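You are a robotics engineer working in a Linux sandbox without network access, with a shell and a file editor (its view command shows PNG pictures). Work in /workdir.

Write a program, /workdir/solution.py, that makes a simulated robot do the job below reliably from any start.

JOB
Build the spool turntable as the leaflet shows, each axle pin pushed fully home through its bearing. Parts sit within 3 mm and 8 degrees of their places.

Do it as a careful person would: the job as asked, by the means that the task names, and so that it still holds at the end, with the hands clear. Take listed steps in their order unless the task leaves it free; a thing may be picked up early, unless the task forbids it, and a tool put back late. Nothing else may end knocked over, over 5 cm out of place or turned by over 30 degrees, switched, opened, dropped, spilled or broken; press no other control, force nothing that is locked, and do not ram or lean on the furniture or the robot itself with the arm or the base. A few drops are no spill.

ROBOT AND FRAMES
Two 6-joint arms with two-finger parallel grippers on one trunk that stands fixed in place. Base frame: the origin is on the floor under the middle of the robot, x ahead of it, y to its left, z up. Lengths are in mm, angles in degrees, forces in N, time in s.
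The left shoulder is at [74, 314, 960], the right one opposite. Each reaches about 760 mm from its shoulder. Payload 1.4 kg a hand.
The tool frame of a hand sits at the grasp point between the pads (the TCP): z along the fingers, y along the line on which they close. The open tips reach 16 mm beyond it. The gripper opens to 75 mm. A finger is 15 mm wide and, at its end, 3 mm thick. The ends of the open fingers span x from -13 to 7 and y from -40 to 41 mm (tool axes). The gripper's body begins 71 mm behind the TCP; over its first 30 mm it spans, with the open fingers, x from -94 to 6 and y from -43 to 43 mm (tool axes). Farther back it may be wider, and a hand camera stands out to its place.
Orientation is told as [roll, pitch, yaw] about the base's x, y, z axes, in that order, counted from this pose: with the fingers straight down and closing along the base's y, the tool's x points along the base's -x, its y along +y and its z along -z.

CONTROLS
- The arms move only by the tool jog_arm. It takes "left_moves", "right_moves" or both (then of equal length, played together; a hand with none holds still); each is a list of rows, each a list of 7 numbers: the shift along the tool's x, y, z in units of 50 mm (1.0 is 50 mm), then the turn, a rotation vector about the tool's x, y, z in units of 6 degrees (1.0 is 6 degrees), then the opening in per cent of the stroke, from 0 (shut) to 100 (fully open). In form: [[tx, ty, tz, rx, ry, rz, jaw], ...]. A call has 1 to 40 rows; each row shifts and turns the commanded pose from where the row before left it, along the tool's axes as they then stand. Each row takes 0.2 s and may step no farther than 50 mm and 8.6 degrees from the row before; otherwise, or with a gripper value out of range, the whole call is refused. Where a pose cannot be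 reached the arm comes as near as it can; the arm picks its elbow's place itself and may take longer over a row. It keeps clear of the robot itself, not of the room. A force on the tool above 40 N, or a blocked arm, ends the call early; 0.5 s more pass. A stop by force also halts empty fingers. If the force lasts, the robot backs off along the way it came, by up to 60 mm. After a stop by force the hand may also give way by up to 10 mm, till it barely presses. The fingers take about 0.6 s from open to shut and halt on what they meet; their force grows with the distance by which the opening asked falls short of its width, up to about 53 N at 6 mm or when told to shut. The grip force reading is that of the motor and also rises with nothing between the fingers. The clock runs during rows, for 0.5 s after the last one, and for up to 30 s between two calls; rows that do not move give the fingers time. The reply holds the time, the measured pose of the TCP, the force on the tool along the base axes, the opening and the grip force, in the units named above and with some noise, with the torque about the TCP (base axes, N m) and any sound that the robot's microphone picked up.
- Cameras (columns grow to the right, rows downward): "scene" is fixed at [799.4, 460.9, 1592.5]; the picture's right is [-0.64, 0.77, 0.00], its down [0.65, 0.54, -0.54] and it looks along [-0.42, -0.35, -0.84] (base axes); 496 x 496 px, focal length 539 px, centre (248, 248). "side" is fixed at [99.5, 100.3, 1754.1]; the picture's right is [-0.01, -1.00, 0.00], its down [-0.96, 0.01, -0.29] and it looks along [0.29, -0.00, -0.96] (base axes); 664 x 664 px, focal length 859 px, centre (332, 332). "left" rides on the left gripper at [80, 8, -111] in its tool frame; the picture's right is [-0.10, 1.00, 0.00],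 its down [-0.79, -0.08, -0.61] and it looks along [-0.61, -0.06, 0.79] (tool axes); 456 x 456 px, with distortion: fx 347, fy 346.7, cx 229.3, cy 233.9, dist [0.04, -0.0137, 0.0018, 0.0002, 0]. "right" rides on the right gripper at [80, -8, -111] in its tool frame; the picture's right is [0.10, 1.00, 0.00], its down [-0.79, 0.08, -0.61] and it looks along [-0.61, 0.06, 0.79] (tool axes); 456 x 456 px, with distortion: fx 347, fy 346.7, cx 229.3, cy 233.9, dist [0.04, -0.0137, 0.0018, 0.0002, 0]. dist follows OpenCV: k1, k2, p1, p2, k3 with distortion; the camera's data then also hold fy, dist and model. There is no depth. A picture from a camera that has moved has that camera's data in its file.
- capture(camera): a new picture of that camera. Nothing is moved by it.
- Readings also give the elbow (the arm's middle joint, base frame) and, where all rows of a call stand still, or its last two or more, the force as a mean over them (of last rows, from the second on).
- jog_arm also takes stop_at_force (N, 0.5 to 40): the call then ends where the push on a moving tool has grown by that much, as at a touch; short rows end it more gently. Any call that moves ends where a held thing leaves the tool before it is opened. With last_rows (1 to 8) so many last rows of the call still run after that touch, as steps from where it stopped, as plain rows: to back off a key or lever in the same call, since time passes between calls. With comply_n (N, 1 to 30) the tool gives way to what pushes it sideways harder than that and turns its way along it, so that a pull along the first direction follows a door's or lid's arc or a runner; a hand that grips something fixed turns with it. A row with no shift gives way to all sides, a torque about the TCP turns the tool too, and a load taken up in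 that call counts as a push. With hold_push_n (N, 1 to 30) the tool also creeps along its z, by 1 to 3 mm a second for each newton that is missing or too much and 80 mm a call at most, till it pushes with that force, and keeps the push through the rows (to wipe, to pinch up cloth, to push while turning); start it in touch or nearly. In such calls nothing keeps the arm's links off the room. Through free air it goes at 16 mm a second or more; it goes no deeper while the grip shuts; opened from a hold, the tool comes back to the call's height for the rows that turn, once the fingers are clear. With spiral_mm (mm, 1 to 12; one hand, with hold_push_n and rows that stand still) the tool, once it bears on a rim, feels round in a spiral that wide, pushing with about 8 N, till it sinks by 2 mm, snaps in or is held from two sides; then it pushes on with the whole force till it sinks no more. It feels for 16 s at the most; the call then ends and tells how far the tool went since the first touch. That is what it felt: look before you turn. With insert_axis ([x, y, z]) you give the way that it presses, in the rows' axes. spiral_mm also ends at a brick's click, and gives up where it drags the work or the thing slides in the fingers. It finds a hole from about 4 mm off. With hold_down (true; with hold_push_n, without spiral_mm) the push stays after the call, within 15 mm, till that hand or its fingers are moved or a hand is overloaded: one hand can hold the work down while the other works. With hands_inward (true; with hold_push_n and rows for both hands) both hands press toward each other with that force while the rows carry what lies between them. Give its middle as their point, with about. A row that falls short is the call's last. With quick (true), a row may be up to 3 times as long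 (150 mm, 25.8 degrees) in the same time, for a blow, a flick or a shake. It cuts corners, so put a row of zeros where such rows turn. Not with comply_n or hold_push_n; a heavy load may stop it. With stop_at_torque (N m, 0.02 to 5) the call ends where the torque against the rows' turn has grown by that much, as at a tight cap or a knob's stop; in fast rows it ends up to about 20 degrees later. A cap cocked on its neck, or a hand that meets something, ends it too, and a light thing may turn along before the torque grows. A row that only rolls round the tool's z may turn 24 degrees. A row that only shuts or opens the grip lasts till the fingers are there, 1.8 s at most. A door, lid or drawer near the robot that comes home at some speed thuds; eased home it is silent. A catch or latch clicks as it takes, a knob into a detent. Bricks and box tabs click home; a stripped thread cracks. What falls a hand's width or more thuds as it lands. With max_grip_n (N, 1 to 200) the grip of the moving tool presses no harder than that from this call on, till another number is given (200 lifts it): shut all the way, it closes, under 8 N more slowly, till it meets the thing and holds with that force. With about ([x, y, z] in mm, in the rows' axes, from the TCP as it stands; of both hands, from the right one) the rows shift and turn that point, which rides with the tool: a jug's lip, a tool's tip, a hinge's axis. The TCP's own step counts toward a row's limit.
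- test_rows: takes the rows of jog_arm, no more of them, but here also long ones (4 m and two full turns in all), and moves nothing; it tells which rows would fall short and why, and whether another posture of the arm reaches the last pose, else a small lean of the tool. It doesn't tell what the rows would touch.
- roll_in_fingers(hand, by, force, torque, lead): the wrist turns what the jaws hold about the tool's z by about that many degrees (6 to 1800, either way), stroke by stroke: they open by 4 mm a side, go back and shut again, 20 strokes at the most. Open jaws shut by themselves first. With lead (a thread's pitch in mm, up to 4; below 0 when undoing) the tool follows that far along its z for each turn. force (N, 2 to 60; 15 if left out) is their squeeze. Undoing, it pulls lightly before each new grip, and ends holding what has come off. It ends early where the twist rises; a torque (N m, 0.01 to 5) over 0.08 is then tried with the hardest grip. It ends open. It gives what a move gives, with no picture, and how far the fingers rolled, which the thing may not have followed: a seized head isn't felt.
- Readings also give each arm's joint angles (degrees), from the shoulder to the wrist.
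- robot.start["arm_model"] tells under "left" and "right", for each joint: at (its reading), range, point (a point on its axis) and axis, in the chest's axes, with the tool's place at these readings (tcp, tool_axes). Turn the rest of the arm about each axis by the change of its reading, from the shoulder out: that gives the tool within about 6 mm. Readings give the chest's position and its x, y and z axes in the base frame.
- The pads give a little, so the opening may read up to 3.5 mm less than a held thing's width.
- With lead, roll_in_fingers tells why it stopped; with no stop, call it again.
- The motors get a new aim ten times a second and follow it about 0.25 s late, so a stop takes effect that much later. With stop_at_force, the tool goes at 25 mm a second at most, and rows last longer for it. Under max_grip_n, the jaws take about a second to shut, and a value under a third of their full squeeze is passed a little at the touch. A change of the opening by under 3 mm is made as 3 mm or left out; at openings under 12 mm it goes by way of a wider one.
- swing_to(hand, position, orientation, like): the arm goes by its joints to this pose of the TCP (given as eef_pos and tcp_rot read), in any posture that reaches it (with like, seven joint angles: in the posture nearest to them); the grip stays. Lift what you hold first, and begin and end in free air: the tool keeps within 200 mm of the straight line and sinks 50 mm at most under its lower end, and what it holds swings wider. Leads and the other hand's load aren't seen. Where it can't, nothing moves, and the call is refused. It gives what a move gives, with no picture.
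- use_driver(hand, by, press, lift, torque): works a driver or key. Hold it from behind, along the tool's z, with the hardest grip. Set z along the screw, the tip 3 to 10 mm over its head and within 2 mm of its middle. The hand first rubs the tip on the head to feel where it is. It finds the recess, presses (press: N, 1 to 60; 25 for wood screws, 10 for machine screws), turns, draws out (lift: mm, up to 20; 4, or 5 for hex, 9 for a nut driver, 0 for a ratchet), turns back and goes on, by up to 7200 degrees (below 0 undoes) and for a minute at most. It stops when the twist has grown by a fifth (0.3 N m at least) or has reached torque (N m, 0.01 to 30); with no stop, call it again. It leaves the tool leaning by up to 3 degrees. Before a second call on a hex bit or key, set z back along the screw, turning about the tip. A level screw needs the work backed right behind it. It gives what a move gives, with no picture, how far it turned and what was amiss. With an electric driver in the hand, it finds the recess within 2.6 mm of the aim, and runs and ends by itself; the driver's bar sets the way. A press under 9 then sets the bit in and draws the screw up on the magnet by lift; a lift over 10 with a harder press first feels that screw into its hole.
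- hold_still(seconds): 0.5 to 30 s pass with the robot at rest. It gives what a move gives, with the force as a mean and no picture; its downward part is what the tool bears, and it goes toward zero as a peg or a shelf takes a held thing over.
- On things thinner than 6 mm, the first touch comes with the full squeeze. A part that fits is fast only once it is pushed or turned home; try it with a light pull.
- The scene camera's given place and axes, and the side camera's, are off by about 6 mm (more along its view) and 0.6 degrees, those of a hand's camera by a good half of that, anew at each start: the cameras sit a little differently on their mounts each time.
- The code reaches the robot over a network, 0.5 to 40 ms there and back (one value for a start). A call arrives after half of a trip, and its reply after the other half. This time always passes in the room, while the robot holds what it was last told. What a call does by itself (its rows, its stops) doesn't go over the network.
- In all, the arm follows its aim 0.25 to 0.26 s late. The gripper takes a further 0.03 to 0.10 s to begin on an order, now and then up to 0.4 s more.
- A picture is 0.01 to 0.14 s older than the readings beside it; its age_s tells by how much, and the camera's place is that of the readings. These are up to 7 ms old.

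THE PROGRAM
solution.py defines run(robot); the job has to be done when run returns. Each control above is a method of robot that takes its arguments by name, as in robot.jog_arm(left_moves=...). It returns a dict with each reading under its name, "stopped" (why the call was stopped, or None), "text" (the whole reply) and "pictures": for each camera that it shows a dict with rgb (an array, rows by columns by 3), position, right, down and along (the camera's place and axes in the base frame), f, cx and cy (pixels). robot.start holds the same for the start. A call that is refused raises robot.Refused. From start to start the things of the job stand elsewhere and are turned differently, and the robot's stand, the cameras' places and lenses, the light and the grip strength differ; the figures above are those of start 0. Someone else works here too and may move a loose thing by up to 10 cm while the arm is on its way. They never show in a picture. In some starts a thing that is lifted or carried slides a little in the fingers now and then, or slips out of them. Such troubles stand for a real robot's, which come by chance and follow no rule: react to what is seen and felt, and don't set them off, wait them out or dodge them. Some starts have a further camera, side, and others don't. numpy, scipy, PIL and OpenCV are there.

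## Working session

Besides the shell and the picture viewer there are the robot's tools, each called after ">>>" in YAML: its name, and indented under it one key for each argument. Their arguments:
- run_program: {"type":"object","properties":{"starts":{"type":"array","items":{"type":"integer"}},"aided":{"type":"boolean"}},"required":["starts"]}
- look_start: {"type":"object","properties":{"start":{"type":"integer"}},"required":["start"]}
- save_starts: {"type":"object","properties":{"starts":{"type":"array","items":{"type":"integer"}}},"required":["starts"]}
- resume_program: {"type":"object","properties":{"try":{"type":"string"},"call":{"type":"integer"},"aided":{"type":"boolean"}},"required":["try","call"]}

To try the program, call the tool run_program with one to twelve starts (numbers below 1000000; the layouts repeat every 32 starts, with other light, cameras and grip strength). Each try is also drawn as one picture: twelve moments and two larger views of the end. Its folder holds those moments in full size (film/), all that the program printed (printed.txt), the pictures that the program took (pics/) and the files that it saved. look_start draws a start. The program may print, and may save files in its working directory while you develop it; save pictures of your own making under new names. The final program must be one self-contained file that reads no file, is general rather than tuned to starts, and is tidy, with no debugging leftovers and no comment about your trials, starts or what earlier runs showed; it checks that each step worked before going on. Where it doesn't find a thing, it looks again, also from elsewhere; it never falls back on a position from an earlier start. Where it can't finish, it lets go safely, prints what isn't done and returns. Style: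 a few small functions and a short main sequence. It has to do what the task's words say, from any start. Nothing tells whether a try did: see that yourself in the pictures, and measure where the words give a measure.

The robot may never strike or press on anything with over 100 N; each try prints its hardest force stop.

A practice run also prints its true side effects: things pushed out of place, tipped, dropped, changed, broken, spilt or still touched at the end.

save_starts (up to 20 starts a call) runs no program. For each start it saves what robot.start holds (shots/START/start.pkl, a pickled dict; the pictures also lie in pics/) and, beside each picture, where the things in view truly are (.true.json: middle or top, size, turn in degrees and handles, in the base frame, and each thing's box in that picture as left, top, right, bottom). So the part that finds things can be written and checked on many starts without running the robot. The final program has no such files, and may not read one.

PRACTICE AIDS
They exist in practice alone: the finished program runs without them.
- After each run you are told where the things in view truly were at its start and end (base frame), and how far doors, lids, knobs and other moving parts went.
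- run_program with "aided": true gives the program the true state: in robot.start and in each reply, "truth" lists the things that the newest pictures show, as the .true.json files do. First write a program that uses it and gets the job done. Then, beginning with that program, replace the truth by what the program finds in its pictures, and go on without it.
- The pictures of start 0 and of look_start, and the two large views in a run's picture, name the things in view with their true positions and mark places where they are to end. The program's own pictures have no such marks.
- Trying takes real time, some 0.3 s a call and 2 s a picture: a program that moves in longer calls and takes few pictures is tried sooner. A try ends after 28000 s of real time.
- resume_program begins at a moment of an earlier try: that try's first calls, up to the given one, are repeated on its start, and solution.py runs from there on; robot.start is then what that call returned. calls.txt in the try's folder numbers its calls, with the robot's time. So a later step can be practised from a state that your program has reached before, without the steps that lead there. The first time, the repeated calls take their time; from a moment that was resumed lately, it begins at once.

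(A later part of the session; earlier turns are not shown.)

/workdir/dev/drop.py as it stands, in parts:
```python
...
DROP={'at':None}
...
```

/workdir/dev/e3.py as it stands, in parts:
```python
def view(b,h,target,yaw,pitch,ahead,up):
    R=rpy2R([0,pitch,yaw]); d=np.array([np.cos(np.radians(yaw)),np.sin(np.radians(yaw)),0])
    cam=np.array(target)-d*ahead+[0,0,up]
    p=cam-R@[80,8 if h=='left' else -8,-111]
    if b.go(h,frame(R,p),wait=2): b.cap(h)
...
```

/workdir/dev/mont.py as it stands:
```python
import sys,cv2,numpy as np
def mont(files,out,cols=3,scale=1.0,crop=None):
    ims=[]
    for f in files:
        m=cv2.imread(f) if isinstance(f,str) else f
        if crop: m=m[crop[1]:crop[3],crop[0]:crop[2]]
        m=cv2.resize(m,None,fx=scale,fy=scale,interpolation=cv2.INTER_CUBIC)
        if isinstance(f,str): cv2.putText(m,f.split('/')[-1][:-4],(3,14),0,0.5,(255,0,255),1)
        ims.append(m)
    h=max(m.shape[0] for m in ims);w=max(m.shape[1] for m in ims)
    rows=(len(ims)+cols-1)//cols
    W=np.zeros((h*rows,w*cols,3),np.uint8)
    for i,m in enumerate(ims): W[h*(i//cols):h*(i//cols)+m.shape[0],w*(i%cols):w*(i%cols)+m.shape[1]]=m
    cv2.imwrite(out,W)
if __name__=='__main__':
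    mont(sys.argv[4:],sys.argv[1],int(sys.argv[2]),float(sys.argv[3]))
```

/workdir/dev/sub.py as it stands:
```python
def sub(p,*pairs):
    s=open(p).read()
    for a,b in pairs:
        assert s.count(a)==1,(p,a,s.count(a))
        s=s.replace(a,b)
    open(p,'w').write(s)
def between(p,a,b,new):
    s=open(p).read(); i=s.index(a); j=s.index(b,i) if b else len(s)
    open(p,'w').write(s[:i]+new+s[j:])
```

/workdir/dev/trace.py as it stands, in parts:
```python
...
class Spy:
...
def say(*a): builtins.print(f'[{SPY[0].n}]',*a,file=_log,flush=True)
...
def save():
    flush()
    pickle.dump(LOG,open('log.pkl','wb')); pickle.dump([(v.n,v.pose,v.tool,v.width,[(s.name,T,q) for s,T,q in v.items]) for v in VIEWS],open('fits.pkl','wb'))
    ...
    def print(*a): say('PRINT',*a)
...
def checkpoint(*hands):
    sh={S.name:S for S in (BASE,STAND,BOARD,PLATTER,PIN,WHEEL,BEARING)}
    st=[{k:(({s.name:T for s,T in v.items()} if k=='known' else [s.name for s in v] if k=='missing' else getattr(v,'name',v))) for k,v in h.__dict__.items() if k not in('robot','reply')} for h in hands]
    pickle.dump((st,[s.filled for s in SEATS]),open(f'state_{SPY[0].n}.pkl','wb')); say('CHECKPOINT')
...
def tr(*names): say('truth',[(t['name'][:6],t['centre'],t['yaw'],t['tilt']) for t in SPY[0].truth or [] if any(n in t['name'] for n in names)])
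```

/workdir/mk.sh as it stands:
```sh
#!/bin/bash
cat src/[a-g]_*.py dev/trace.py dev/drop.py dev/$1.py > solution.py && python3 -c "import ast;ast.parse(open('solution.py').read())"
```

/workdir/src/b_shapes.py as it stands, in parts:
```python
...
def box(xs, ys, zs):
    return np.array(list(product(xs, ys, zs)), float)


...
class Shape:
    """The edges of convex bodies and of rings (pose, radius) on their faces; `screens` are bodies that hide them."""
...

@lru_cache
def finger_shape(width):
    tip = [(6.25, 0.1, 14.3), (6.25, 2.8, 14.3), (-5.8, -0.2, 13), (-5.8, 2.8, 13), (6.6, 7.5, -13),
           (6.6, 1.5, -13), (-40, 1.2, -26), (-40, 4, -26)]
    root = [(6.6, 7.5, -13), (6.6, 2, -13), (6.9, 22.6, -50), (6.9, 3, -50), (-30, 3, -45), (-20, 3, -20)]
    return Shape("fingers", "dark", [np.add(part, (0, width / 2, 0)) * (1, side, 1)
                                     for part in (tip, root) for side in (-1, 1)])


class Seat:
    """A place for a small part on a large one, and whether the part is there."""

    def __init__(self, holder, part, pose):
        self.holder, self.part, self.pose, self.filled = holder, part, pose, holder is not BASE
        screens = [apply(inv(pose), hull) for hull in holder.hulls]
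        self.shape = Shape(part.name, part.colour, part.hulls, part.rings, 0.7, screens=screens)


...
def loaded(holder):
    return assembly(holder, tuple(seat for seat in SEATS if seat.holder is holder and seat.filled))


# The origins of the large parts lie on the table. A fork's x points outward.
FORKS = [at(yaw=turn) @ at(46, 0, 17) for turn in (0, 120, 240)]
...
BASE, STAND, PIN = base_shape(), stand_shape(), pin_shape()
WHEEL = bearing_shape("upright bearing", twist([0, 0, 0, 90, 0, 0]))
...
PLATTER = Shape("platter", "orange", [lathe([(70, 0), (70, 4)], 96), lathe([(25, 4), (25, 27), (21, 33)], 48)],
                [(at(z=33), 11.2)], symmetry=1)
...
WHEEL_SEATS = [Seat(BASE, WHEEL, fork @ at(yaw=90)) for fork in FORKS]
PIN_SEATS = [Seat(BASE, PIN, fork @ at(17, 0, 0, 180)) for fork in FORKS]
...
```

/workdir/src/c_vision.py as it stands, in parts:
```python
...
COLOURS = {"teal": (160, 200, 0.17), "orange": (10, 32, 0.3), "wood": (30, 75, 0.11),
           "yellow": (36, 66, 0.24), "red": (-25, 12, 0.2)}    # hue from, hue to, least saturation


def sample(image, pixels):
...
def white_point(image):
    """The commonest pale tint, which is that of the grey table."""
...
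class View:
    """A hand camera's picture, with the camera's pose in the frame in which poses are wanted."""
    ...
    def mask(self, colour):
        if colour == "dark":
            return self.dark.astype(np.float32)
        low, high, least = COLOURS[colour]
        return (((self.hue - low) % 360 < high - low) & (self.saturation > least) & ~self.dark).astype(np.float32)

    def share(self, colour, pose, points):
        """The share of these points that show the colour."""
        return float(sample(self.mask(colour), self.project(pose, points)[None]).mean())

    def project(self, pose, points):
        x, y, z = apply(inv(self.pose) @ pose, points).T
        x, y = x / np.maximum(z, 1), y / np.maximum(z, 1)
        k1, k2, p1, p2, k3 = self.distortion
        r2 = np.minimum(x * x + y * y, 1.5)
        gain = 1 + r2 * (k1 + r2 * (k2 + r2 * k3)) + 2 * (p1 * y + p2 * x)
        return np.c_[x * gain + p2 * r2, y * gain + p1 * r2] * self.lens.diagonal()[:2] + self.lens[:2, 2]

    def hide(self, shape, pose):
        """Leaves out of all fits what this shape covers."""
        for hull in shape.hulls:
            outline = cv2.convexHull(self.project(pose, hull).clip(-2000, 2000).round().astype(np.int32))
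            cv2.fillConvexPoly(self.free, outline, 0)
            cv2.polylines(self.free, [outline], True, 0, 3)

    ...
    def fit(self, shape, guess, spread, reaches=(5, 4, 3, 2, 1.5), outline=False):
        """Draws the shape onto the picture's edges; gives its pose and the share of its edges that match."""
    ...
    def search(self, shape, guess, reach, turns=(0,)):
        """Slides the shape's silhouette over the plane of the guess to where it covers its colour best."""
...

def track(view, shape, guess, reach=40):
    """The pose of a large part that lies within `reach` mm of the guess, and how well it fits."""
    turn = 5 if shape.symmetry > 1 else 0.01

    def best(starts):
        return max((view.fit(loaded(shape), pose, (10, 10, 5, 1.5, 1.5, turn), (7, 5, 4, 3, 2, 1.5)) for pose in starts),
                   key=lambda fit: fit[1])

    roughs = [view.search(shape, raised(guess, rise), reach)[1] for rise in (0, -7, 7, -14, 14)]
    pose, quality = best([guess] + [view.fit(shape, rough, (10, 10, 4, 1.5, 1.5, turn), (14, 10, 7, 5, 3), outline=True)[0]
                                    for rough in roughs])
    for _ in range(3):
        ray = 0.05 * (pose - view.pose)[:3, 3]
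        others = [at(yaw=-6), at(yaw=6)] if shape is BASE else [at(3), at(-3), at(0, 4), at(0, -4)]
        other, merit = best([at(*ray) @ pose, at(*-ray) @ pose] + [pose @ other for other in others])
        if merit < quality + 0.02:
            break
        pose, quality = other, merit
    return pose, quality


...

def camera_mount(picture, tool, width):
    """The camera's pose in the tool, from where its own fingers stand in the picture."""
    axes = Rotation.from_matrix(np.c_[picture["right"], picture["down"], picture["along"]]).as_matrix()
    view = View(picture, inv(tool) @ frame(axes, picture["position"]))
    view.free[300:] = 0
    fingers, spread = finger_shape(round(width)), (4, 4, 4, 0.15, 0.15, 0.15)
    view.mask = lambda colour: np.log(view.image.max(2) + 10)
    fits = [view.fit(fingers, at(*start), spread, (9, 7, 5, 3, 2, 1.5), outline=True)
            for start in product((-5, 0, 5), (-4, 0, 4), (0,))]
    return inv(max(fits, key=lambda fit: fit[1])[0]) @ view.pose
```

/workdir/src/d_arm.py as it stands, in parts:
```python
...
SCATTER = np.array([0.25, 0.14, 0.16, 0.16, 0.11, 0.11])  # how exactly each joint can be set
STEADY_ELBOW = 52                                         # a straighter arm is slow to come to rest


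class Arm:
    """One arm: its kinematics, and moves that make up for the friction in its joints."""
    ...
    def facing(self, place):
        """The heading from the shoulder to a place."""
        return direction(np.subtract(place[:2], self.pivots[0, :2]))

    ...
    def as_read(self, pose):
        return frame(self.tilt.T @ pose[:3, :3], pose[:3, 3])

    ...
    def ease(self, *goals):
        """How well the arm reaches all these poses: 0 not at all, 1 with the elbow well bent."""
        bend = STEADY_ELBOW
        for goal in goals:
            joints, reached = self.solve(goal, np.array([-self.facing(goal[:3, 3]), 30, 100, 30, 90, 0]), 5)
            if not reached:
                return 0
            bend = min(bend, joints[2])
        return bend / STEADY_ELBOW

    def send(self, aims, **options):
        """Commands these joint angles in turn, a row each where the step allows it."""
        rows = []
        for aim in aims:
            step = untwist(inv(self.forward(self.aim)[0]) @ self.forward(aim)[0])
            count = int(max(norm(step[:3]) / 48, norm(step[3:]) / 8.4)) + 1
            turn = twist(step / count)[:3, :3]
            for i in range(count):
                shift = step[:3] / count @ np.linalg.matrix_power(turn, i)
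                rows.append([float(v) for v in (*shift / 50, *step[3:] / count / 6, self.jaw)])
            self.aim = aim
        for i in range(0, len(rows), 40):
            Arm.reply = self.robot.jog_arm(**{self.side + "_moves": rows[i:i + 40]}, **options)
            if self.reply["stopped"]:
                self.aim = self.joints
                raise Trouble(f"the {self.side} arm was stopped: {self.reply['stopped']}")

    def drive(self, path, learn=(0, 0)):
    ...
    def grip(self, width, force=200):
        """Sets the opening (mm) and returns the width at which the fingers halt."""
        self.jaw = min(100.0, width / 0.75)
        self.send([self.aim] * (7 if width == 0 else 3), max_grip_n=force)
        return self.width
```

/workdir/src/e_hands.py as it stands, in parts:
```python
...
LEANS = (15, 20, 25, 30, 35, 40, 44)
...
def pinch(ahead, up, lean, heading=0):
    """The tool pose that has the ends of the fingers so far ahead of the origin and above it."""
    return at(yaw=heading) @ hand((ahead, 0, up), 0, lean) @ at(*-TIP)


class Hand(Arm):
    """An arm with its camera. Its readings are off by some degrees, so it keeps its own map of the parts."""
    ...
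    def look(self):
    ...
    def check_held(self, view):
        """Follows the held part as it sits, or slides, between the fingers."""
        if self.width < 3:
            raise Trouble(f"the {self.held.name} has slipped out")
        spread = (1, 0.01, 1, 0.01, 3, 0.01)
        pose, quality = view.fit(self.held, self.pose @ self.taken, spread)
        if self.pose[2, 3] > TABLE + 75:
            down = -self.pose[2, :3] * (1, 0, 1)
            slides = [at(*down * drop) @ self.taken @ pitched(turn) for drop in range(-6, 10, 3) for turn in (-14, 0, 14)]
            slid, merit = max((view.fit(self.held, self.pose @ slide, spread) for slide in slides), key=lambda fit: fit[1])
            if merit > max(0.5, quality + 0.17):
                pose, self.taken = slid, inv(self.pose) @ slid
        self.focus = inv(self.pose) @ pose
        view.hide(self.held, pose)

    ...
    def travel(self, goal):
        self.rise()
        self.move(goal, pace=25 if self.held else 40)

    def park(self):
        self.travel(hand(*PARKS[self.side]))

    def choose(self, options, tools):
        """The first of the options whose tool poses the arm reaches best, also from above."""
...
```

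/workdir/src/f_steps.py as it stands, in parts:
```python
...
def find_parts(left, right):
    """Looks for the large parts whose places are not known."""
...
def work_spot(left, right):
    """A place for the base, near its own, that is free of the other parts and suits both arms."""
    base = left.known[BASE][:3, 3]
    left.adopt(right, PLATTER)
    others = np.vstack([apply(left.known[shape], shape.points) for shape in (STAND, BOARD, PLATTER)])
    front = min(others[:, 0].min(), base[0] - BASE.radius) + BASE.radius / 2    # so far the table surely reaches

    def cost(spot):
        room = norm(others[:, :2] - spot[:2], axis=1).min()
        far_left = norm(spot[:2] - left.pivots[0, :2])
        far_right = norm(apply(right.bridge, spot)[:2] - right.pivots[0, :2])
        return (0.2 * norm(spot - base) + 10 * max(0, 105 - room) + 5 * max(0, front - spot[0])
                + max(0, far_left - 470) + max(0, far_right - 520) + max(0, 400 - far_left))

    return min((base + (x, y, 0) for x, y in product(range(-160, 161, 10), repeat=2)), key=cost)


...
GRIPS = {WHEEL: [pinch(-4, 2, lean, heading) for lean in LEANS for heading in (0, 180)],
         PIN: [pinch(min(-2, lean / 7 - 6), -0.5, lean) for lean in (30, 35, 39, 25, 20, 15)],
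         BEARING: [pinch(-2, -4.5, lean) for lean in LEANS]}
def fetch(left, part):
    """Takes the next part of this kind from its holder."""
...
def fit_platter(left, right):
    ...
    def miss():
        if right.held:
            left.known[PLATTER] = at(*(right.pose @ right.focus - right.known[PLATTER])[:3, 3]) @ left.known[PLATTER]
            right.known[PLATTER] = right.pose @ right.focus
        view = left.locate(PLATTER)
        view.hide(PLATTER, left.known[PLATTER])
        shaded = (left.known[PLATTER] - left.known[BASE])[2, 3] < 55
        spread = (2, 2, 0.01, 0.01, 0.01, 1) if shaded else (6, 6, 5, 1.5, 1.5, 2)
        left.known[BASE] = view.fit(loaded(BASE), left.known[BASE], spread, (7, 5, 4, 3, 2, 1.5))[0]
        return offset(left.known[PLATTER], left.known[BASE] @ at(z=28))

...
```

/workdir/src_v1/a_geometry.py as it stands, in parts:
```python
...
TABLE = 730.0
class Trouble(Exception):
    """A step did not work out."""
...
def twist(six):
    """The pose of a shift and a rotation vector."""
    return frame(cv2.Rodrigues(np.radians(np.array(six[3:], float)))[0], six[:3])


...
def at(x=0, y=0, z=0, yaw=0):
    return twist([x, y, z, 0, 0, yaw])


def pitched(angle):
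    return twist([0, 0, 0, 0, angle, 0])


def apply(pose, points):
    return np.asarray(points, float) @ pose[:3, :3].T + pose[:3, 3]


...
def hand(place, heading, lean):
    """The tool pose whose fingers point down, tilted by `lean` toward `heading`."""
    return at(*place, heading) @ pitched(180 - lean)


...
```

```bash
cd /workdir && head -c 2600 runs/022_start19/printed.txt; python3 - <<'E'
import pickle,json,numpy as np,cv2
j=json.load(open('start0/pics/000_side.json')); print(j)
E
```

```text
{'stopped': None, 'text': 'every row is in reach', 'every row is in reach': '', 'pictures': {}}
{'stopped': None, 'text': "left hand would fall short: row 1 (row 1: the arm would meet the robot's body; short by 66.0 mm and 3.0 degrees; no clear posture reaches the last pose from here; it does with the tool turned by [0.0, 30.0, 0.0] degrees about the base axes)", 'left hand would fall short': "row 1 (row 1: the arm would meet the robot's body; short by 66.0 mm and 3.0 degrees; no clear posture reaches the last pose from here; it does with the tool turned by [0.0, 30.0, 0.0] degrees about the base axes)", 'pictures': {}}
300 0 5 [(269, [179, 308, 859], 145), (214, [124, 308, 889], 155), (234, [145, 308, 919], 148), (241, [152, 308, 949], 142)]
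300 0 15 [(296, [190, 308, 842], 148), (234, [128, 308, 872], 160), (234, [128, 308, 902], 156), (255, [149, 308, 932], 148)]
300 0 25 [(310, [191, 308, 822], 155), (310, [191, 308, 852], 153), (248, [129, 308, 882], 162), (262, [142, 308, 912], 155)]
300 0 35 [(317, [188, 308, 800], 163), (317, [188, 308, 830], 162), (317, [188, 308, 860], 159), (262, [133, 308, 890], 164)]
220 0 5 [(269, [179, 228, 859], 141), (207, [118, 228, 889], 153), (207, [118, 228, 919], 150), (207, [118, 228, 949], 146)]
220 0 15 [(296, [190, 228, 842], 145), (228, [121, 228, 872], 157), (207, [101, 228, 902], 157), (207, [101, 228, 932], 152)]
220 0 25 [(310, [191, 228, 822], 151), (310, [191, 228, 852], 150), (241, [122, 228, 882], 159), (207, [87, 228, 912], 159)]
220 0 35 [(317, [188, 228, 800], 159), (317, [188, 228, 830], 158), (317, [188, 228, 860], 155), (248, [119, 228, 890], 161)]
220 -25 5 [(255, [177, 265, 859], 144), (207, [129, 265, 889], 152), (214, [136, 265, 919], 148), (221, [143, 265, 949], 143)]
220 -25 15 [(282, [190, 272, 842], 148), (221, [128, 272, 872], 159), (214, [121, 272, 902], 156), (241, [149, 272, 932], 147)]
220 -25 25 [(296, [191, 278, 822], 155), (296, [191, 278, 852], 153), (234, [130, 278, 882], 162), (241, [136, 278, 912], 156)]
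220 -25 35 [(303, [189, 282, 800], 163), (303, [189, 282, 830], 162), (303, [189, 282, 860], 159), (241, [128, 282, 890], 164)]
140 -35 5 [(248, [180, 198, 859], 135), (207, [138, 198, 889], 141), (207, [138, 198, 919], 138), (207, [138, 198, 949], 135)]
140 -35 15 [(269, [187, 207, 842], 142), (221, [138, 207, 872], 148), (214, [132, 207, 902], 146), (207, [125, 207, 932], 143)]
140 -35 25 [(282, [189, 215, 822], 149), (282, [189, 215, 852], 148), (221, [127, 215, 882], 155), (207, [114, 215, 912], 152)]
140 -35 35 [(289, [188, 221, 800], 158), (289, [188, 221, 830], 157), (28{'position': [99.5, 100.3, 1754.1], 'right': [-0.0073, -1.0, 0.0], 'down': [-0.956, 0.0069, -0.2932], 'along': [0.2932, -0.0021, -0.9561], 'f': 859.2, 'cx': 332.0, 'cy': 332.0, 'age_s': 0.024}
```

View /workdir/runs/022_start19/film.png

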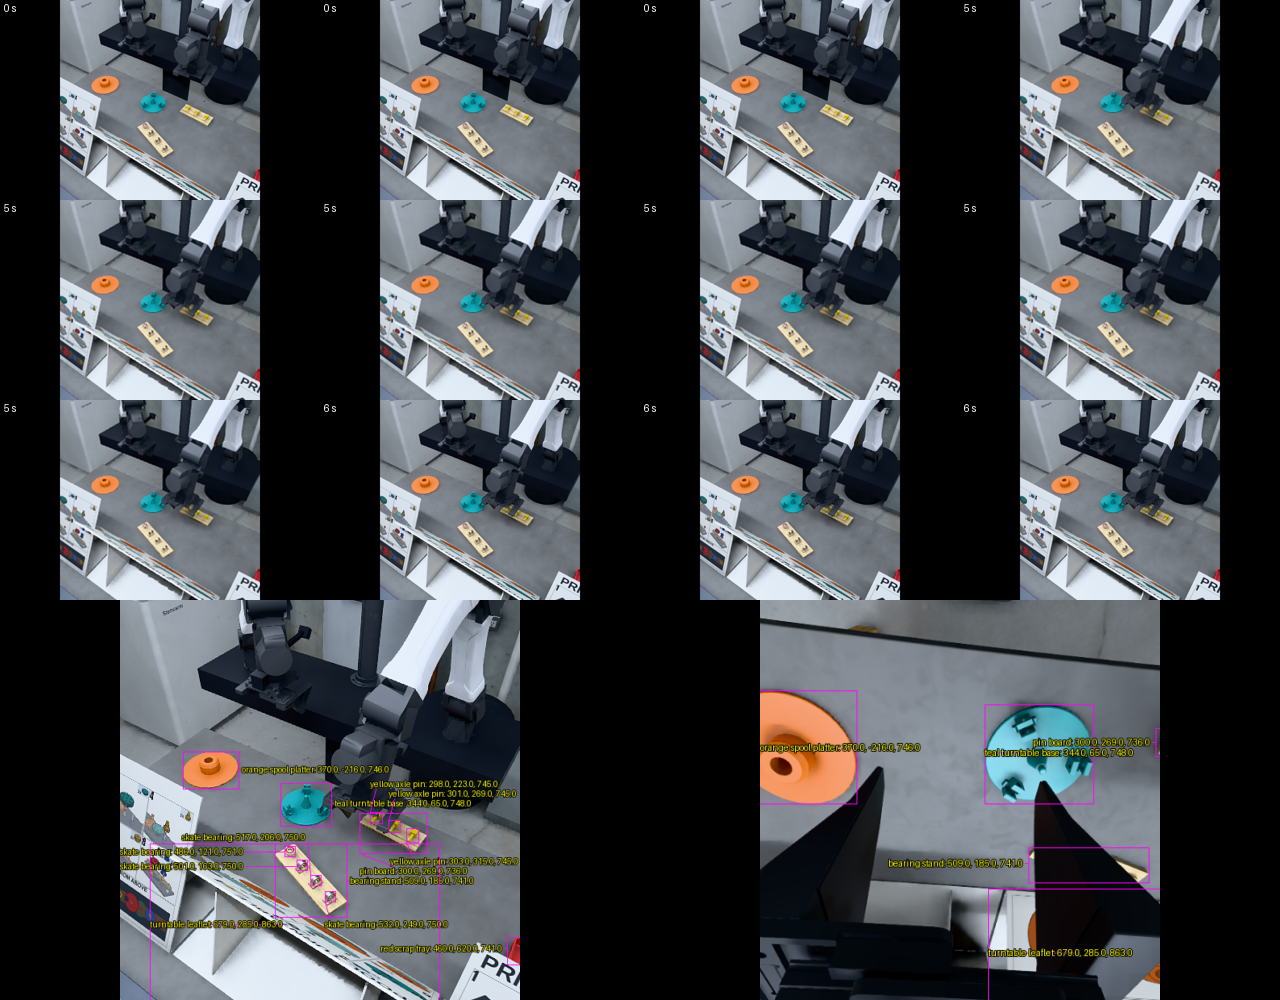

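```bash
cd /workdir && cat > /tmp/e.py <<'E'
exec(open('dev/sub.py').read())
sub('src/d_arm.py',
('''STEADY_ELBOW = 52                                         # a straighter arm is slow to come to rest
''','''STEADY_ELBOW = 52                                         # a straighter arm is slow to come to rest
CAMERA = np.array([80, 0, -111])                          # in the tool's axes
TRUNK_FRONT, TRUNK_TOP = 200, 882                         # the camera has to stay before the trunk or above it
'''),
('''            if not reached:
                return 0
''','''            camera = apply(self.as_read(goal), CAMERA)
            if not reached or (camera[0] < TRUNK_FRONT and camera[2] < TRUNK_TOP):
                return 0
'''),
('''            if self.reply["stopped"]:
                self.aim = self.joints
                raise Trouble(f"the {self.side} arm was stopped: {self.reply['stopped']}")
''','''            if self.reply["stopped"] or "out of reach" in self.reply["text"]:
                self.aim = self.joints
                raise Trouble(self.reply["stopped"] or f"the {self.side} arm fell short")
'''))
sub('src/f_steps.py',
("PIN: [pinch(min(-2, lean / 7 - 6), -0.5, lean) for lean in (30, 35, 39, 25, 20, 15)],","PIN: [pinch(min(-2, lean / 4.5 - 8.7), -0.5, lean) for lean in (30, 35, 39, *range(25, -10, -5))],"),
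("    front = min(others[:, 0].min(), base[0] - BASE.radius) + BASE.radius / 2    # so far the table surely reaches\n",
 "    front = max(min(others[:, 0].min(), base[0] - BASE.radius) + BASE.radius / 2, TRUNK_FRONT + 195)\n"))
E
python3 /tmp/e.py
cat > /tmp/t.py <<'E'
exec(open('dev/dv.py').read())
L=pickle.load(open('runs/021_start3200/log.pkl','rb')); F=pickle.load(open('runs/021_start3200/fits.pkl','rb'))
ims=[]
for n,vp,tool,w,items in [f for f in F if not f[4]][-7:-1]:
    p=L[n][1]['pictures']['left']; v=View(p,vp)
    m=p['rgb'][:330].copy(); o=m.copy()//2
    o[v.mask('red')[:330]>0]=(255,0,0); y=v.mask('yellow')[:330]>0; o[y]=(0,120,255); o[y&(v.saturation[:330]>.45)]=(255,255,0)
    ims.append(np.vstack([m,o])[...,::-1])
mont([ims[i] for i in (0,2,3,4)],'/tmp/a.png',4,1)
E
python3 /tmp/t.py
```

```text
(no output)
```

View /tmp/a.png

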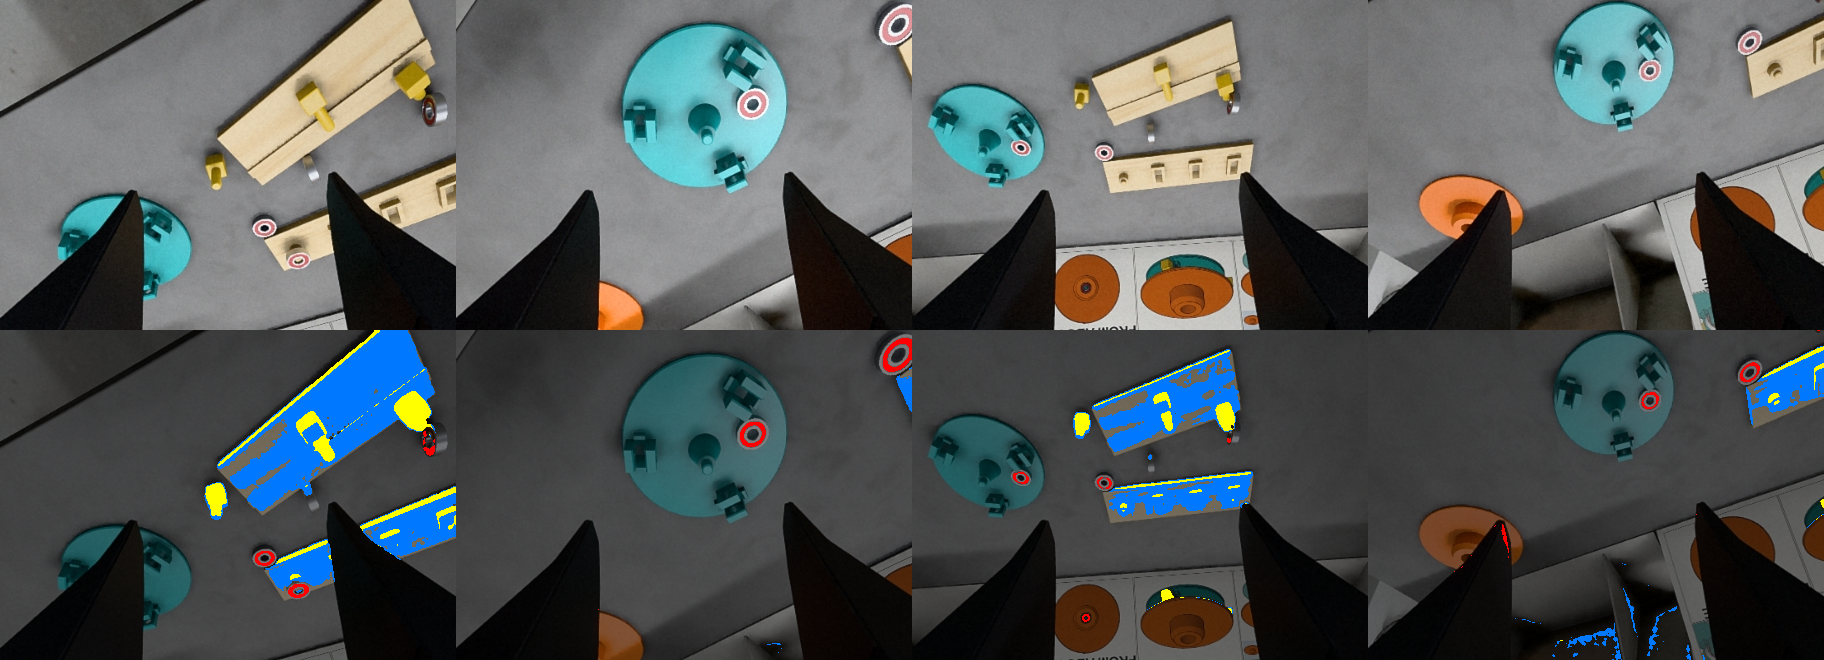

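```bash
cd /workdir && cp -r src src_v2 && cat > /tmp/e.py <<'E'
exec(open('dev/sub.py').read())
# ---- shapes
sub('src/b_shapes.py',
('''class Seat:
''','''@lru_cache
def hand_shape(width):
    """The fingers with the gripper's body and its camera, roughly."""
    finger = np.vstack([box((-3, 7), (0, 3), (15,)), box((-94, 7), (0, 28), (-71,))]) + (0, width / 2, 0)
    camera = apply(at(*CAMERA) @ pitched(-38), box(*[(-20, 20)] * 3))
    return Shape("hand", "dark", [finger, finger * (1, -1, 1), box((-94, 7), (-43, 43), (-71, -130)), camera], gap=99)


class Seat:
'''),
('''# The origins of the large parts''','''CAMERA = np.array([80, 0, -111])    # in the tool's axes

# The origins of the large parts'''))
sub('src/d_arm.py',('''CAMERA = np.array([80, 0, -111])                          # in the tool's axes
''',''))
# ---- vision
sub('src/c_vision.py',
('''def camera_mount(''','''def seen_in(view, seat, holder):
    """How far the part in this seat of a holder stands out of it, or None if it is not there."""
    home, pin = holder @ seat.pose, seat in PIN_SEATS
    starts = [twist([-gap, 0, 0, roll, 0, 0]) for gap in range(0, 18, 2) for roll in (-22, 0, 22)] if pin else [at()]
    spread = (2, 0.5, 0.5, 10, 1, 1) if pin else (1.5, 1.5, 1.5, 2, 2, 2)
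    pose, quality = best_of(view.fit(seat.shape, home @ start, spread, (3, 2, 1.5)) for start in starts)
    shift = (inv(home) @ pose)[:3, 3]
    if pin:
        return -shift[0] if quality > 0.45 and view.share("yellow", pose, box(*[(-3, 0, 3)] * 3)) > 0.6 else None
    return norm(shift) if quality > 0.65 and norm(shift) < 2.5 else None


def blots(view, part, table):
    """The places just over the table at which blots of a small part's colour are seen."""
    mask = (view.mask(part.colour) * view.free).astype(np.uint8)
    if part is PIN:
        mask = cv2.erode(mask * (view.saturation > 0.42), np.ones((4, 4)))    # leaves out the wood
    _, _, sizes, centres = cv2.connectedComponentsWithStats(cv2.dilate(mask, np.ones((7, 7))))
    for centre in centres[(sizes[:, 4] > 70) & (sizes[:, 4] < 5000)]:
        ray = view.pose[:3, :3] @ (*cv2.undistortPoints(centre, view.lens, view.distortion).ravel(), 1)
        if ray[2] < -0.05:
            yield view.pose[:3, 3] + ray * (table + 11 - view.pose[2, 3]) / ray[2]


def camera_mount('''),
('''def track(view''','''def best_of(fits):
    return max(fits, key=lambda fit: fit[1], default=(None, 0))


def track(view'''),
('''        return max((view.fit(loaded(shape), pose, (10, 10, 5, 1.5, 1.5, turn), (7, 5, 4, 3, 2, 1.5)) for pose in starts),
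                   key=lambda fit: fit[1])
''','''        return best_of(view.fit(loaded(shape), pose, (10, 10, 5, 1.5, 1.5, turn), WIDE) for pose in starts)
'''),
("    return inv(max(fits, key=lambda fit: fit[1])[0]) @ view.pose","    return inv(best_of(fits)[0]) @ view.pose"),
('''    # hue from, hue to, least saturation
''','''    # hue from, hue to, least saturation
WIDE = (7, 5, 4, 3, 2, 1.5)                                   # how far (pixels) each round of a wide fit seeks an edge
'''))
sub('src/e_hands.py',("max((view.fit(self.held, self.pose @ slide, spread) for slide in slides), key=lambda fit: fit[1])","best_of(view.fit(self.held, self.pose @ slide, spread) for slide in slides)"))
sub('src/f_steps.py',("spread, (7, 5, 4, 3, 2, 1.5))[0]","spread, WIDE)[0]"))
E
python3 /tmp/e.py
cat > dev/m2.py <<'E'
def run(robot):
    robot=Spy(robot); rng=np.random.default_rng(int(robot.start['left_eef_pos'][0]*10))
    try:
        left,right=Hand(robot,'left'),Hand(robot,'right')
        find_parts(left,right)
        for part,seats in ((WHEEL,WHEEL_SEATS),(PIN,PIN_SEATS[:2])):
            for seat in seats:
                try:
                    find_parts(left,right)
                    fetch(left,part)
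                    B=left.known[BASE]
                    goal=left.choose([hand(apply(B@seat.pose,(0,0,70)),left.facing(B[:3,3]),l) for l in LEANS],lambda t:[t])
                    DROP['at']=rng.uniform(.15,1); left.travel(goal)
                except Trouble as e: say('trouble',e)
                left.held=None
        left.grip(75); say('GRID')
        for x,y in [(280,0),(280,150),(280,300),(400,420),(400,280),(400,140),(400,0),(400,-130),(510,20),(510,170),(510,320)]:
            try:
                left.travel(left.choose([hand((x,y,850),left.facing((x,y)),l) for l in (0,10,20,30)],lambda t:[t])); left.look()
            except Trouble as e: say('trouble',e,x,y)
        left.park(); robot.capture(camera='scene'); tr('skate','axle'); checkpoint(left,right); say('END')
    except Exception:
        import traceback; say('CRASH',traceback.format_exc()); raise
    finally: save()
E
./mk.sh m2
```

```text
(no output)
```

>>> run_program:
  starts: [3219,3226,3230,3233,3223,3236]
  aided: true

```text
start 3219: the program ran to its end; ended at 187 s after 105 calls; force stops 0; side effects: none; picture: runs/023_start3219/film.png
truly, at the start (base frame, mm): teal turntable base middle [344.0, 65.0, 748.0], turned 122.0 degrees; skate bearing middle [532.0, 249.0, 750.0], turned -166.0 degrees; yellow axle pin middle [303.0, 315.0, 745.0], turned -93.0 degrees; skate bearing middle [517.0, 206.0, 750.0], turned -166.0 degrees; yellow axle pin middle [301.0, 269.0, 745.0], turned -93.0 degrees; skate bearing middle [501.0, 163.0, 750.0], turned -167.0 degrees; yellow axle pin middle [298.0, 223.0, 745.0], turned -93.0 degrees; skate bearing middle [486.0, 121.0, 751.0], turned -110.0 degrees; orange spool platter middle [370.0, -216.0, 746.0],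 turned 168.0 degrees; pin board middle [300.0, 269.0, 736.0], turned -93.0 degrees; bearing stand middle [509.0, 185.0, 741.0], turned -110.0 degrees; turntable leaflet middle [679.0, 285.0, 863.0], turned -90.0 degrees; red scrap tray middle [460.0, 620.0, 741.0], turned -90.0 degrees
truly, at the end (base frame, mm): teal turntable base middle [344.0, 65.0, 748.0], turned 122.0 degrees; skate bearing middle [433.0, 121.0, 741.0], turned -31.0 degrees; yellow axle pin middle [305.0, 95.0, 742.0], turned -23.0 degrees; skate bearing middle [362.0, 99.0, 746.0], turned -32.0 degrees; yellow axle pin middle [301.0, 269.0, 745.0], turned -93.0 degrees; skate bearing middle [528.0, 466.0, 741.0], turned 59.0 degrees; yellow axle pin middle [305.0, 204.0, 745.0], turned -99.0 degrees; skate bearing middle [486.0, 121.0, 751.0], turned -110.0 degrees; orange spool platter middle [370.0, -216.0, 746.0], turned 168.0 degrees; pin board middle [300.0, 269.0, 736.0], turned -93.0 degrees; bearing stand middle [509.0, 185.0, 741.0], turned -110.0 degrees; red scrap tray middle [460.0, 620.0, 741.0], turned -90.0 degrees; turntable leaflet middle [679.0, 285.0, 863.0], turned -90.0 degrees

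start 3226: the program ran to its end; ended at 167 s after 92 calls; force stops 0; side effects: none; picture: runs/023_start3226/film.png
truly, at the start (base frame, mm): teal turntable base middle [533.0, 36.0, 748.0], turned -61.0 degrees; skate bearing middle [588.0, 336.0, 750.0], turned -136.0 degrees; yellow axle pin middle [453.0, 343.0, 745.0], turned -76.0 degrees; skate bearing middle [596.0, 290.0, 750.0], turned -137.0 degrees; yellow axle pin middle [464.0, 299.0, 745.0], turned -76.0 degrees; skate bearing middle [603.0, 245.0, 750.0], turned -138.0 degrees; yellow axle pin middle [476.0, 254.0, 745.0], turned -76.0 degrees; skate bearing middle [610.0, 202.0, 751.0], turned -81.0 degrees; orange spool platter middle [572.0, -215.0, 746.0], turned -58.0 degrees; knurled collar middle [500.0, 800.0, 736.0], turned -90.0 degrees; blue silicone sock middle [570.0, 750.0, 744.0], turned -90.0 degrees; red scrap tray middle [610.0, 620.0, 741.0], turned -90.0 degrees; pin board middle [464.0, 299.0, 736.0], turned -76.0 degrees
truly, at the end (base frame, mm):

start 3230: the program ran to its end; ended at 167 s after 92 calls; force stops 0; side effects: none; picture: runs/023_start3230/film.png
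truly, at the start (base frame, mm): teal turntable base middle [497.0, 52.0, 748.0], turned 167.0 degrees; skate bearing middle [494.0, 354.0, 750.0], turned -129.0 degrees; yellow axle pin middle [364.0, 241.0, 745.0], turned -101.0 degrees; skate bearing middle [508.0, 310.0, 750.0], turned -129.0 degrees; yellow axle pin middle [355.0, 195.0, 745.0], turned -101.0 degrees; skate bearing middle [522.0, 266.0, 750.0], turned -130.0 degrees; yellow axle pin middle [347.0, 150.0, 745.0], turned -101.0 degrees; skate bearing middle [535.0, 224.0, 751.0], turned -73.0 degrees; orange spool platter middle [515.0, -203.0, 746.0], turned 105.0 degrees; red scrap tray middle [510.0, 620.0, 741.0], turned -90.0 degrees; blue silicone sock middle [470.0, 750.0, 744.0], turned -90.0 degrees; knurled collar middle [400.0, 800.0, 736.0], turned -90.0 degrees; pin board middle [355.0, 196.0, 736.0], turned -101.0 degrees; bearing stand middle [515.0, 289.0, 741.0], turned -73.0 degrees
truly, at the end (base frame, mm): teal turntable base middle [497.0, 53.0, 748.0], turned 167.0 degrees; skate bearing middle [477.0, 37.0, 738.0], turned -148.0 degrees; yellow axle pin middle [396.0, 197.0, 737.0], turned 94.0 degrees; skate bearing middle [427.0, 193.0, 733.0], turned -177.0 degrees; yellow axle pin middle [355.0, 195.0, 745.0], turned -101.0 degrees; skate bearing middle [453.0, 107.0, 741.0], turned 96.0 degrees; yellow axle pin middle [600.0, 16.0, 737.0], turned 118.0 degrees; skate bearing middle [503.0, 229.0, 741.0], turned -73.0 degrees; orange spool platter middle [515.0, -203.0, 746.0], turned 105.0 degrees; pin board middle [355.0, 196.0, 736.0], turned -101.0 degrees; bearing stand middle [514.0, 289.0, 741.0], turned -73.0 degrees; red scrap tray middle [510.0, 620.0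, 741.0], turned -90.0 degrees

start 3233: the program ran to its end; ended at 157 s after 89 calls; force stops 0; side effects: none; picture: runs/023_start3233/film.png
truly, at the start (base frame, mm): teal turntable base middle [486.0, -54.0, 748.0], turned -96.0 degrees; skate bearing middle [573.0, 239.0, 750.0], turned -155.0 degrees; yellow axle pin middle [443.0, 211.0, 745.0], turned -107.0 degrees; skate bearing middle [566.0, 194.0, 750.0], turned -155.0 degrees; yellow axle pin middle [429.0, 167.0, 745.0], turned -107.0 degrees; skate bearing middle [560.0, 149.0, 750.0], turned -156.0 degrees; yellow axle pin middle [416.0, 123.0, 745.0], turned -107.0 degrees; skate bearing middle [553.0, 105.0, 751.0], turned -99.0 degrees; orange spool platter middle [464.0, -256.0, 746.0], turned -81.0 degrees; blue silicone sock middle [470.0, 650.0, 744.0], turned -90.0 degrees; knurled collar middle [400.0, 700.0, 736.0], turned -90.0 degrees; red scrap tray middle [510.0, 520.0, 741.0], turned -90.0 degrees; orange cooling duct middle [560.0, 660.0, 748.0], turned -90.0 degrees; pin board middle [429.0, 167.0, 736.0], turned -107.0 degrees; bearing stand middle [563.0, 172.0, 741.0], turned -99.0 degrees
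truly, at the end (base frame, mm): teal turntable base middle [486.0, -54.0, 748.0], turned -96.0 degrees; skate bearing middle [476.0, 184.0, 741.0], turned -9.0 degrees; yellow axle pin middle [447.0, 100.0, 740.0], turned 163.0 degrees; skate bearing middle [459.0, 17.0, 733.0], turned -95.0 degrees; yellow axle pin middle [429.0, 167.0, 745.0], turned -107.0 degrees; skate bearing middle [546.0, 77.0, 738.0], turned -113.0 degrees; yellow axle pin middle [450.0, 53.0, 737.0], turned 47.0 degrees; skate bearing middle [552.0, 105.0, 751.0], turned -99.0 degrees; orange spool platter middle [464.0, -256.0, 746.0], turned -81.0 degrees; pin board middle [429.0, 167.0, 736.0], turned -107.0 degrees; red scrap tray middle [510.0, 520.0, 741.0], turned -90.0 degrees; blue silicone sock middle [470.0, 650.0, 744.0], turned -90.0 degrees; bearing stand middle [562.0, 172.0, 741.0], turned -99.0 degrees

start 3223: the program ran to its end; ended at 134 s after 75 calls; force stops 0; side effects: none; picture: runs/023_start3223/film.png
truly, at the start (base frame, mm): teal turntable base middle [401.0, 114.0, 748.0], turned 158.0 degrees; skate bearing middle [438.0, 407.0, 750.0], turned -124.0 degrees; yellow axle pin middle [327.0, 367.0, 745.0], turned -109.0 degrees; skate bearing middle [455.0, 365.0, 750.0], turned -124.0 degrees; yellow axle pin middle [312.0, 324.0, 745.0], turned -109.0 degrees; skate bearing middle [472.0, 322.0, 750.0], turned -125.0 degrees; yellow axle pin middle [297.0, 280.0, 745.0], turned -109.0 degrees; skate bearing middle [489.0, 281.0, 751.0], turned -68.0 degrees; orange spool platter middle [392.0, -134.0, 746.0], turned -65.0 degrees; pin board middle [311.0, 324.0, 736.0], turned -109.0 degrees; bearing stand middle [463.0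, 344.0, 741.0], turned -68.0 degrees
truly, at the end (base frame, mm): teal turntable base middle [401.0, 114.0, 748.0], turned 158.0 degrees; skate bearing middle [361.0, 350.0, 741.0], turned 16.0 degrees; yellow axle pin middle [327.0, 367.0, 745.0], turned -109.0 degrees; skate bearing middle [403.0, 232.0, 741.0], turned -10.0 degrees; yellow axle pin middle [312.0, 324.0, 745.0], turned -109.0 degrees; skate bearing middle [458.0, 180.0, 741.0], turned 165.0 degrees; yellow axle pin middle [297.0, 280.0, 745.0], turned -109.0 degrees; skate bearing middle [489.0, 282.0, 751.0], turned -68.0 degrees; orange spool platter middle [392.0, -134.0, 746.0], turned -65.0 degrees; pin board middle [311.0, 324.0, 736.0], turned -109.0 degrees; bearing stand middle [463.0, 345.0, 741.0], turned -68.0 degrees; red scrap tray middle [460.0, 670.0, 741.0], turned -90.0 degrees; turntable leaflet middle [679.0, 335.0, 863.0], turned -90.0 degrees

start 3236: the program crashed; ended at 35 s after 21 calls; force stops 0; side effects: none; picture: runs/023_start3236/film.png
truly, at the start (base frame, mm): teal turntable base middle [488.0, -52.0, 748.0], turned 88.0 degrees; skate bearing middle [613.0, 248.0, 750.0], turned -149.0 degrees; yellow axle pin middle [521.0, 260.0, 745.0], turned -110.0 degrees; skate bearing middle [610.0, 202.0, 750.0], turned -150.0 degrees; yellow axle pin middle [505.0, 217.0, 745.0], turned -110.0 degrees; skate bearing middle [607.0, 156.0, 750.0], turned -150.0 degrees; yellow axle pin middle [489.0, 173.0, 745.0], turned -110.0 degrees; skate bearing middle [605.0, 112.0, 751.0], turned -93.0 degrees; orange spool platter middle [495.0, -223.0, 746.0], turned 99.0 degrees; knurled collar middle [450.0, 700.0, 736.0], turned -90.0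 degrees; blue silicone sock middle [520.0, 650.0, 744.0], turned -90.0 degrees; red scrap tray middle [560.0, 520.0, 741.0], turned -90.0 degrees; orange cooling duct middle [610.0, 660.0, 748.0], turned -90.0 degrees; pin board middle [505.0, 217.0, 736.0], turned -110.0 degrees
truly, at the end (base frame, mm): teal turntable base middle [488.0, -52.0, 748.0], turned 88.0 degrees; skate bearing middle [613.0, 248.0, 750.0], turned -149.0 degrees; yellow axle pin middle [521.0, 260.0, 745.0], turned -110.0 degrees; skate bearing middle [610.0, 202.0, 750.0], turned -150.0 degrees; yellow axle pin middle [505.0, 217.0, 745.0], turned -110.0 degrees; skate bearing middle [607.0, 156.0, 750.0], turned -150.0 degrees; yellow axle pin middle [489.0, 173.0, 745.0], turned -110.0 degrees; skate bearing middle [605.0, 112.0, 751.0], turned -93.0 degrees; orange spool platter middle [495.0, -223.0, 746.0], turned 99.0 degrees; pin board middle [505.0, 217.0, 736.0], turned -110.0 degrees; red scrap tray middle [560.0, 520.0, 741.0], turned -90.0 degrees; blue silicone sock middle [520.0, 650.0, 744.0], turned -90.0 degrees; knurled collar middle [450.0, 700.0, 736.0], turned -90.0 degrees
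Traceback (most recent call last):
  File "solution.py", line 1218, in run
    find_parts(left,right)
    ~~~~~~~~~~^^^^^^^^^^^^
  File "solution.py", line 767, in find_parts
    right.survey(PLATTER, *[BASE] * unlinked)
    ~~~~~~~~~~~~^^^^^^^^^^^^^^^^^^^^^^^^^^^^^
  File "solution.py", line 644, in survey
    raise Trouble(f"the {wanted[0].name} is not to be seen")
<run_path>.Trouble: the platter is not to be seen
```

```bash
cd /workdir && grep -h "trouble\|TROUBLE" runs/023_start32{23,19,26}/trace.txt | grep -v injected | cut -c1-120; cat > /tmp/t.py <<'E'
exec(open('dev/dv.py').read())
L=pickle.load(open('runs/023_start3236/log.pkl','rb')); F=pickle.load(open('runs/023_start3236/fits.pkl','rb'))
ims=[]
for n,vp,tool,w,items in F[:4]:
    p=L[n][1]['pictures']['right']; v=View(p,vp); v.free[365:]=0; v.hide(finger_shape(75),tool)
    m=p['rgb'][:330].copy(); o=m.copy()//2
    o[v.mask('orange')[:330]>0]=(255,0,0)
    ray = v.pose[:3, :3] @ (0, -0.3, 1); table = at(*v.pose[:3, 3] + ray * (TABLE - v.pose[2, 3]) / ray[2])
    s,P=v.search(PLATTER,table,400); px=v.project(P,[(40,0,4),(-40,0,4),(0,40,4)]).astype(int).clip(0,455)
    print(n,s,P[:3,3],[(v.hue[y,x].round(),v.saturation[y,x].round(2),p['rgb'][y,x]) for x,y in px],white_point(v.image))
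    ims.append(np.vstack([m,o])[...,::-1])
mont(ims,'/tmp/a.png',4,.8)
E
python3 /tmp/t.py
```

```text
[50] TROUBLE in fetch : the left hand cannot reach its work
[50] trouble the left hand cannot reach its work
[50] TROUBLE in fetch : the left hand cannot reach its work
[50] trouble the left hand cannot reach its work
[43] trouble stopped in row 11 (left hand): the held thing left the tool; the commanded pose is now the measured one
3 0.4251474142074585 [ 494.03 -225.54  730.  ] [(np.float32(22.0), np.float32(0.32), array([255, 205, 173], dtype=uint8)), (np.float32(21.0), np.float32(0.3), array([255, 208, 178], dtype=uint8)), (np.float32(20.0), np.float32(0.29), array([255, 209, 181], dtype=uint8))] [1.   1.01 1.  ]
5 0.6649358868598938 [829.65  99.25 730.  ] [(np.float32(24.0), np.float32(0.85), array([227, 113,  33], dtype=uint8)), (np.float32(24.0), np.float32(0.83), array([236, 126,  48], dtype=uint8)), (np.float32(24.0), np.float32(0.85), array([228, 114,  34], dtype=uint8))] [0.99 1.01 1.  ]
7 0.3158768117427826 [ 495.12 -223.43  730.  ] [(np.float32(66.0), np.float32(0.13), array([37, 38, 33], dtype=uint8)), (np.float32(13.0), np.float32(0.17), array([42, 38, 36], dtype=uint8)), (np.float32(22.0), np.float32(0.33), array([255, 204, 171], dtype=uint8))] [1.   1.01 0.99]
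9 0.2880752682685852 [759.91 108.06 730.  ] [(np.float32(25.0), np.float32(0.84), array([243, 126,  40], dtype=uint8)), (np.float32(24.0), np.float32(0.85), array([220, 108,  33], dtype=uint8)), (np.float32(24.0), np.float32(0.86), array([169,  70,   3], dtype=uint8))] [1.   1.01 0.99]
```

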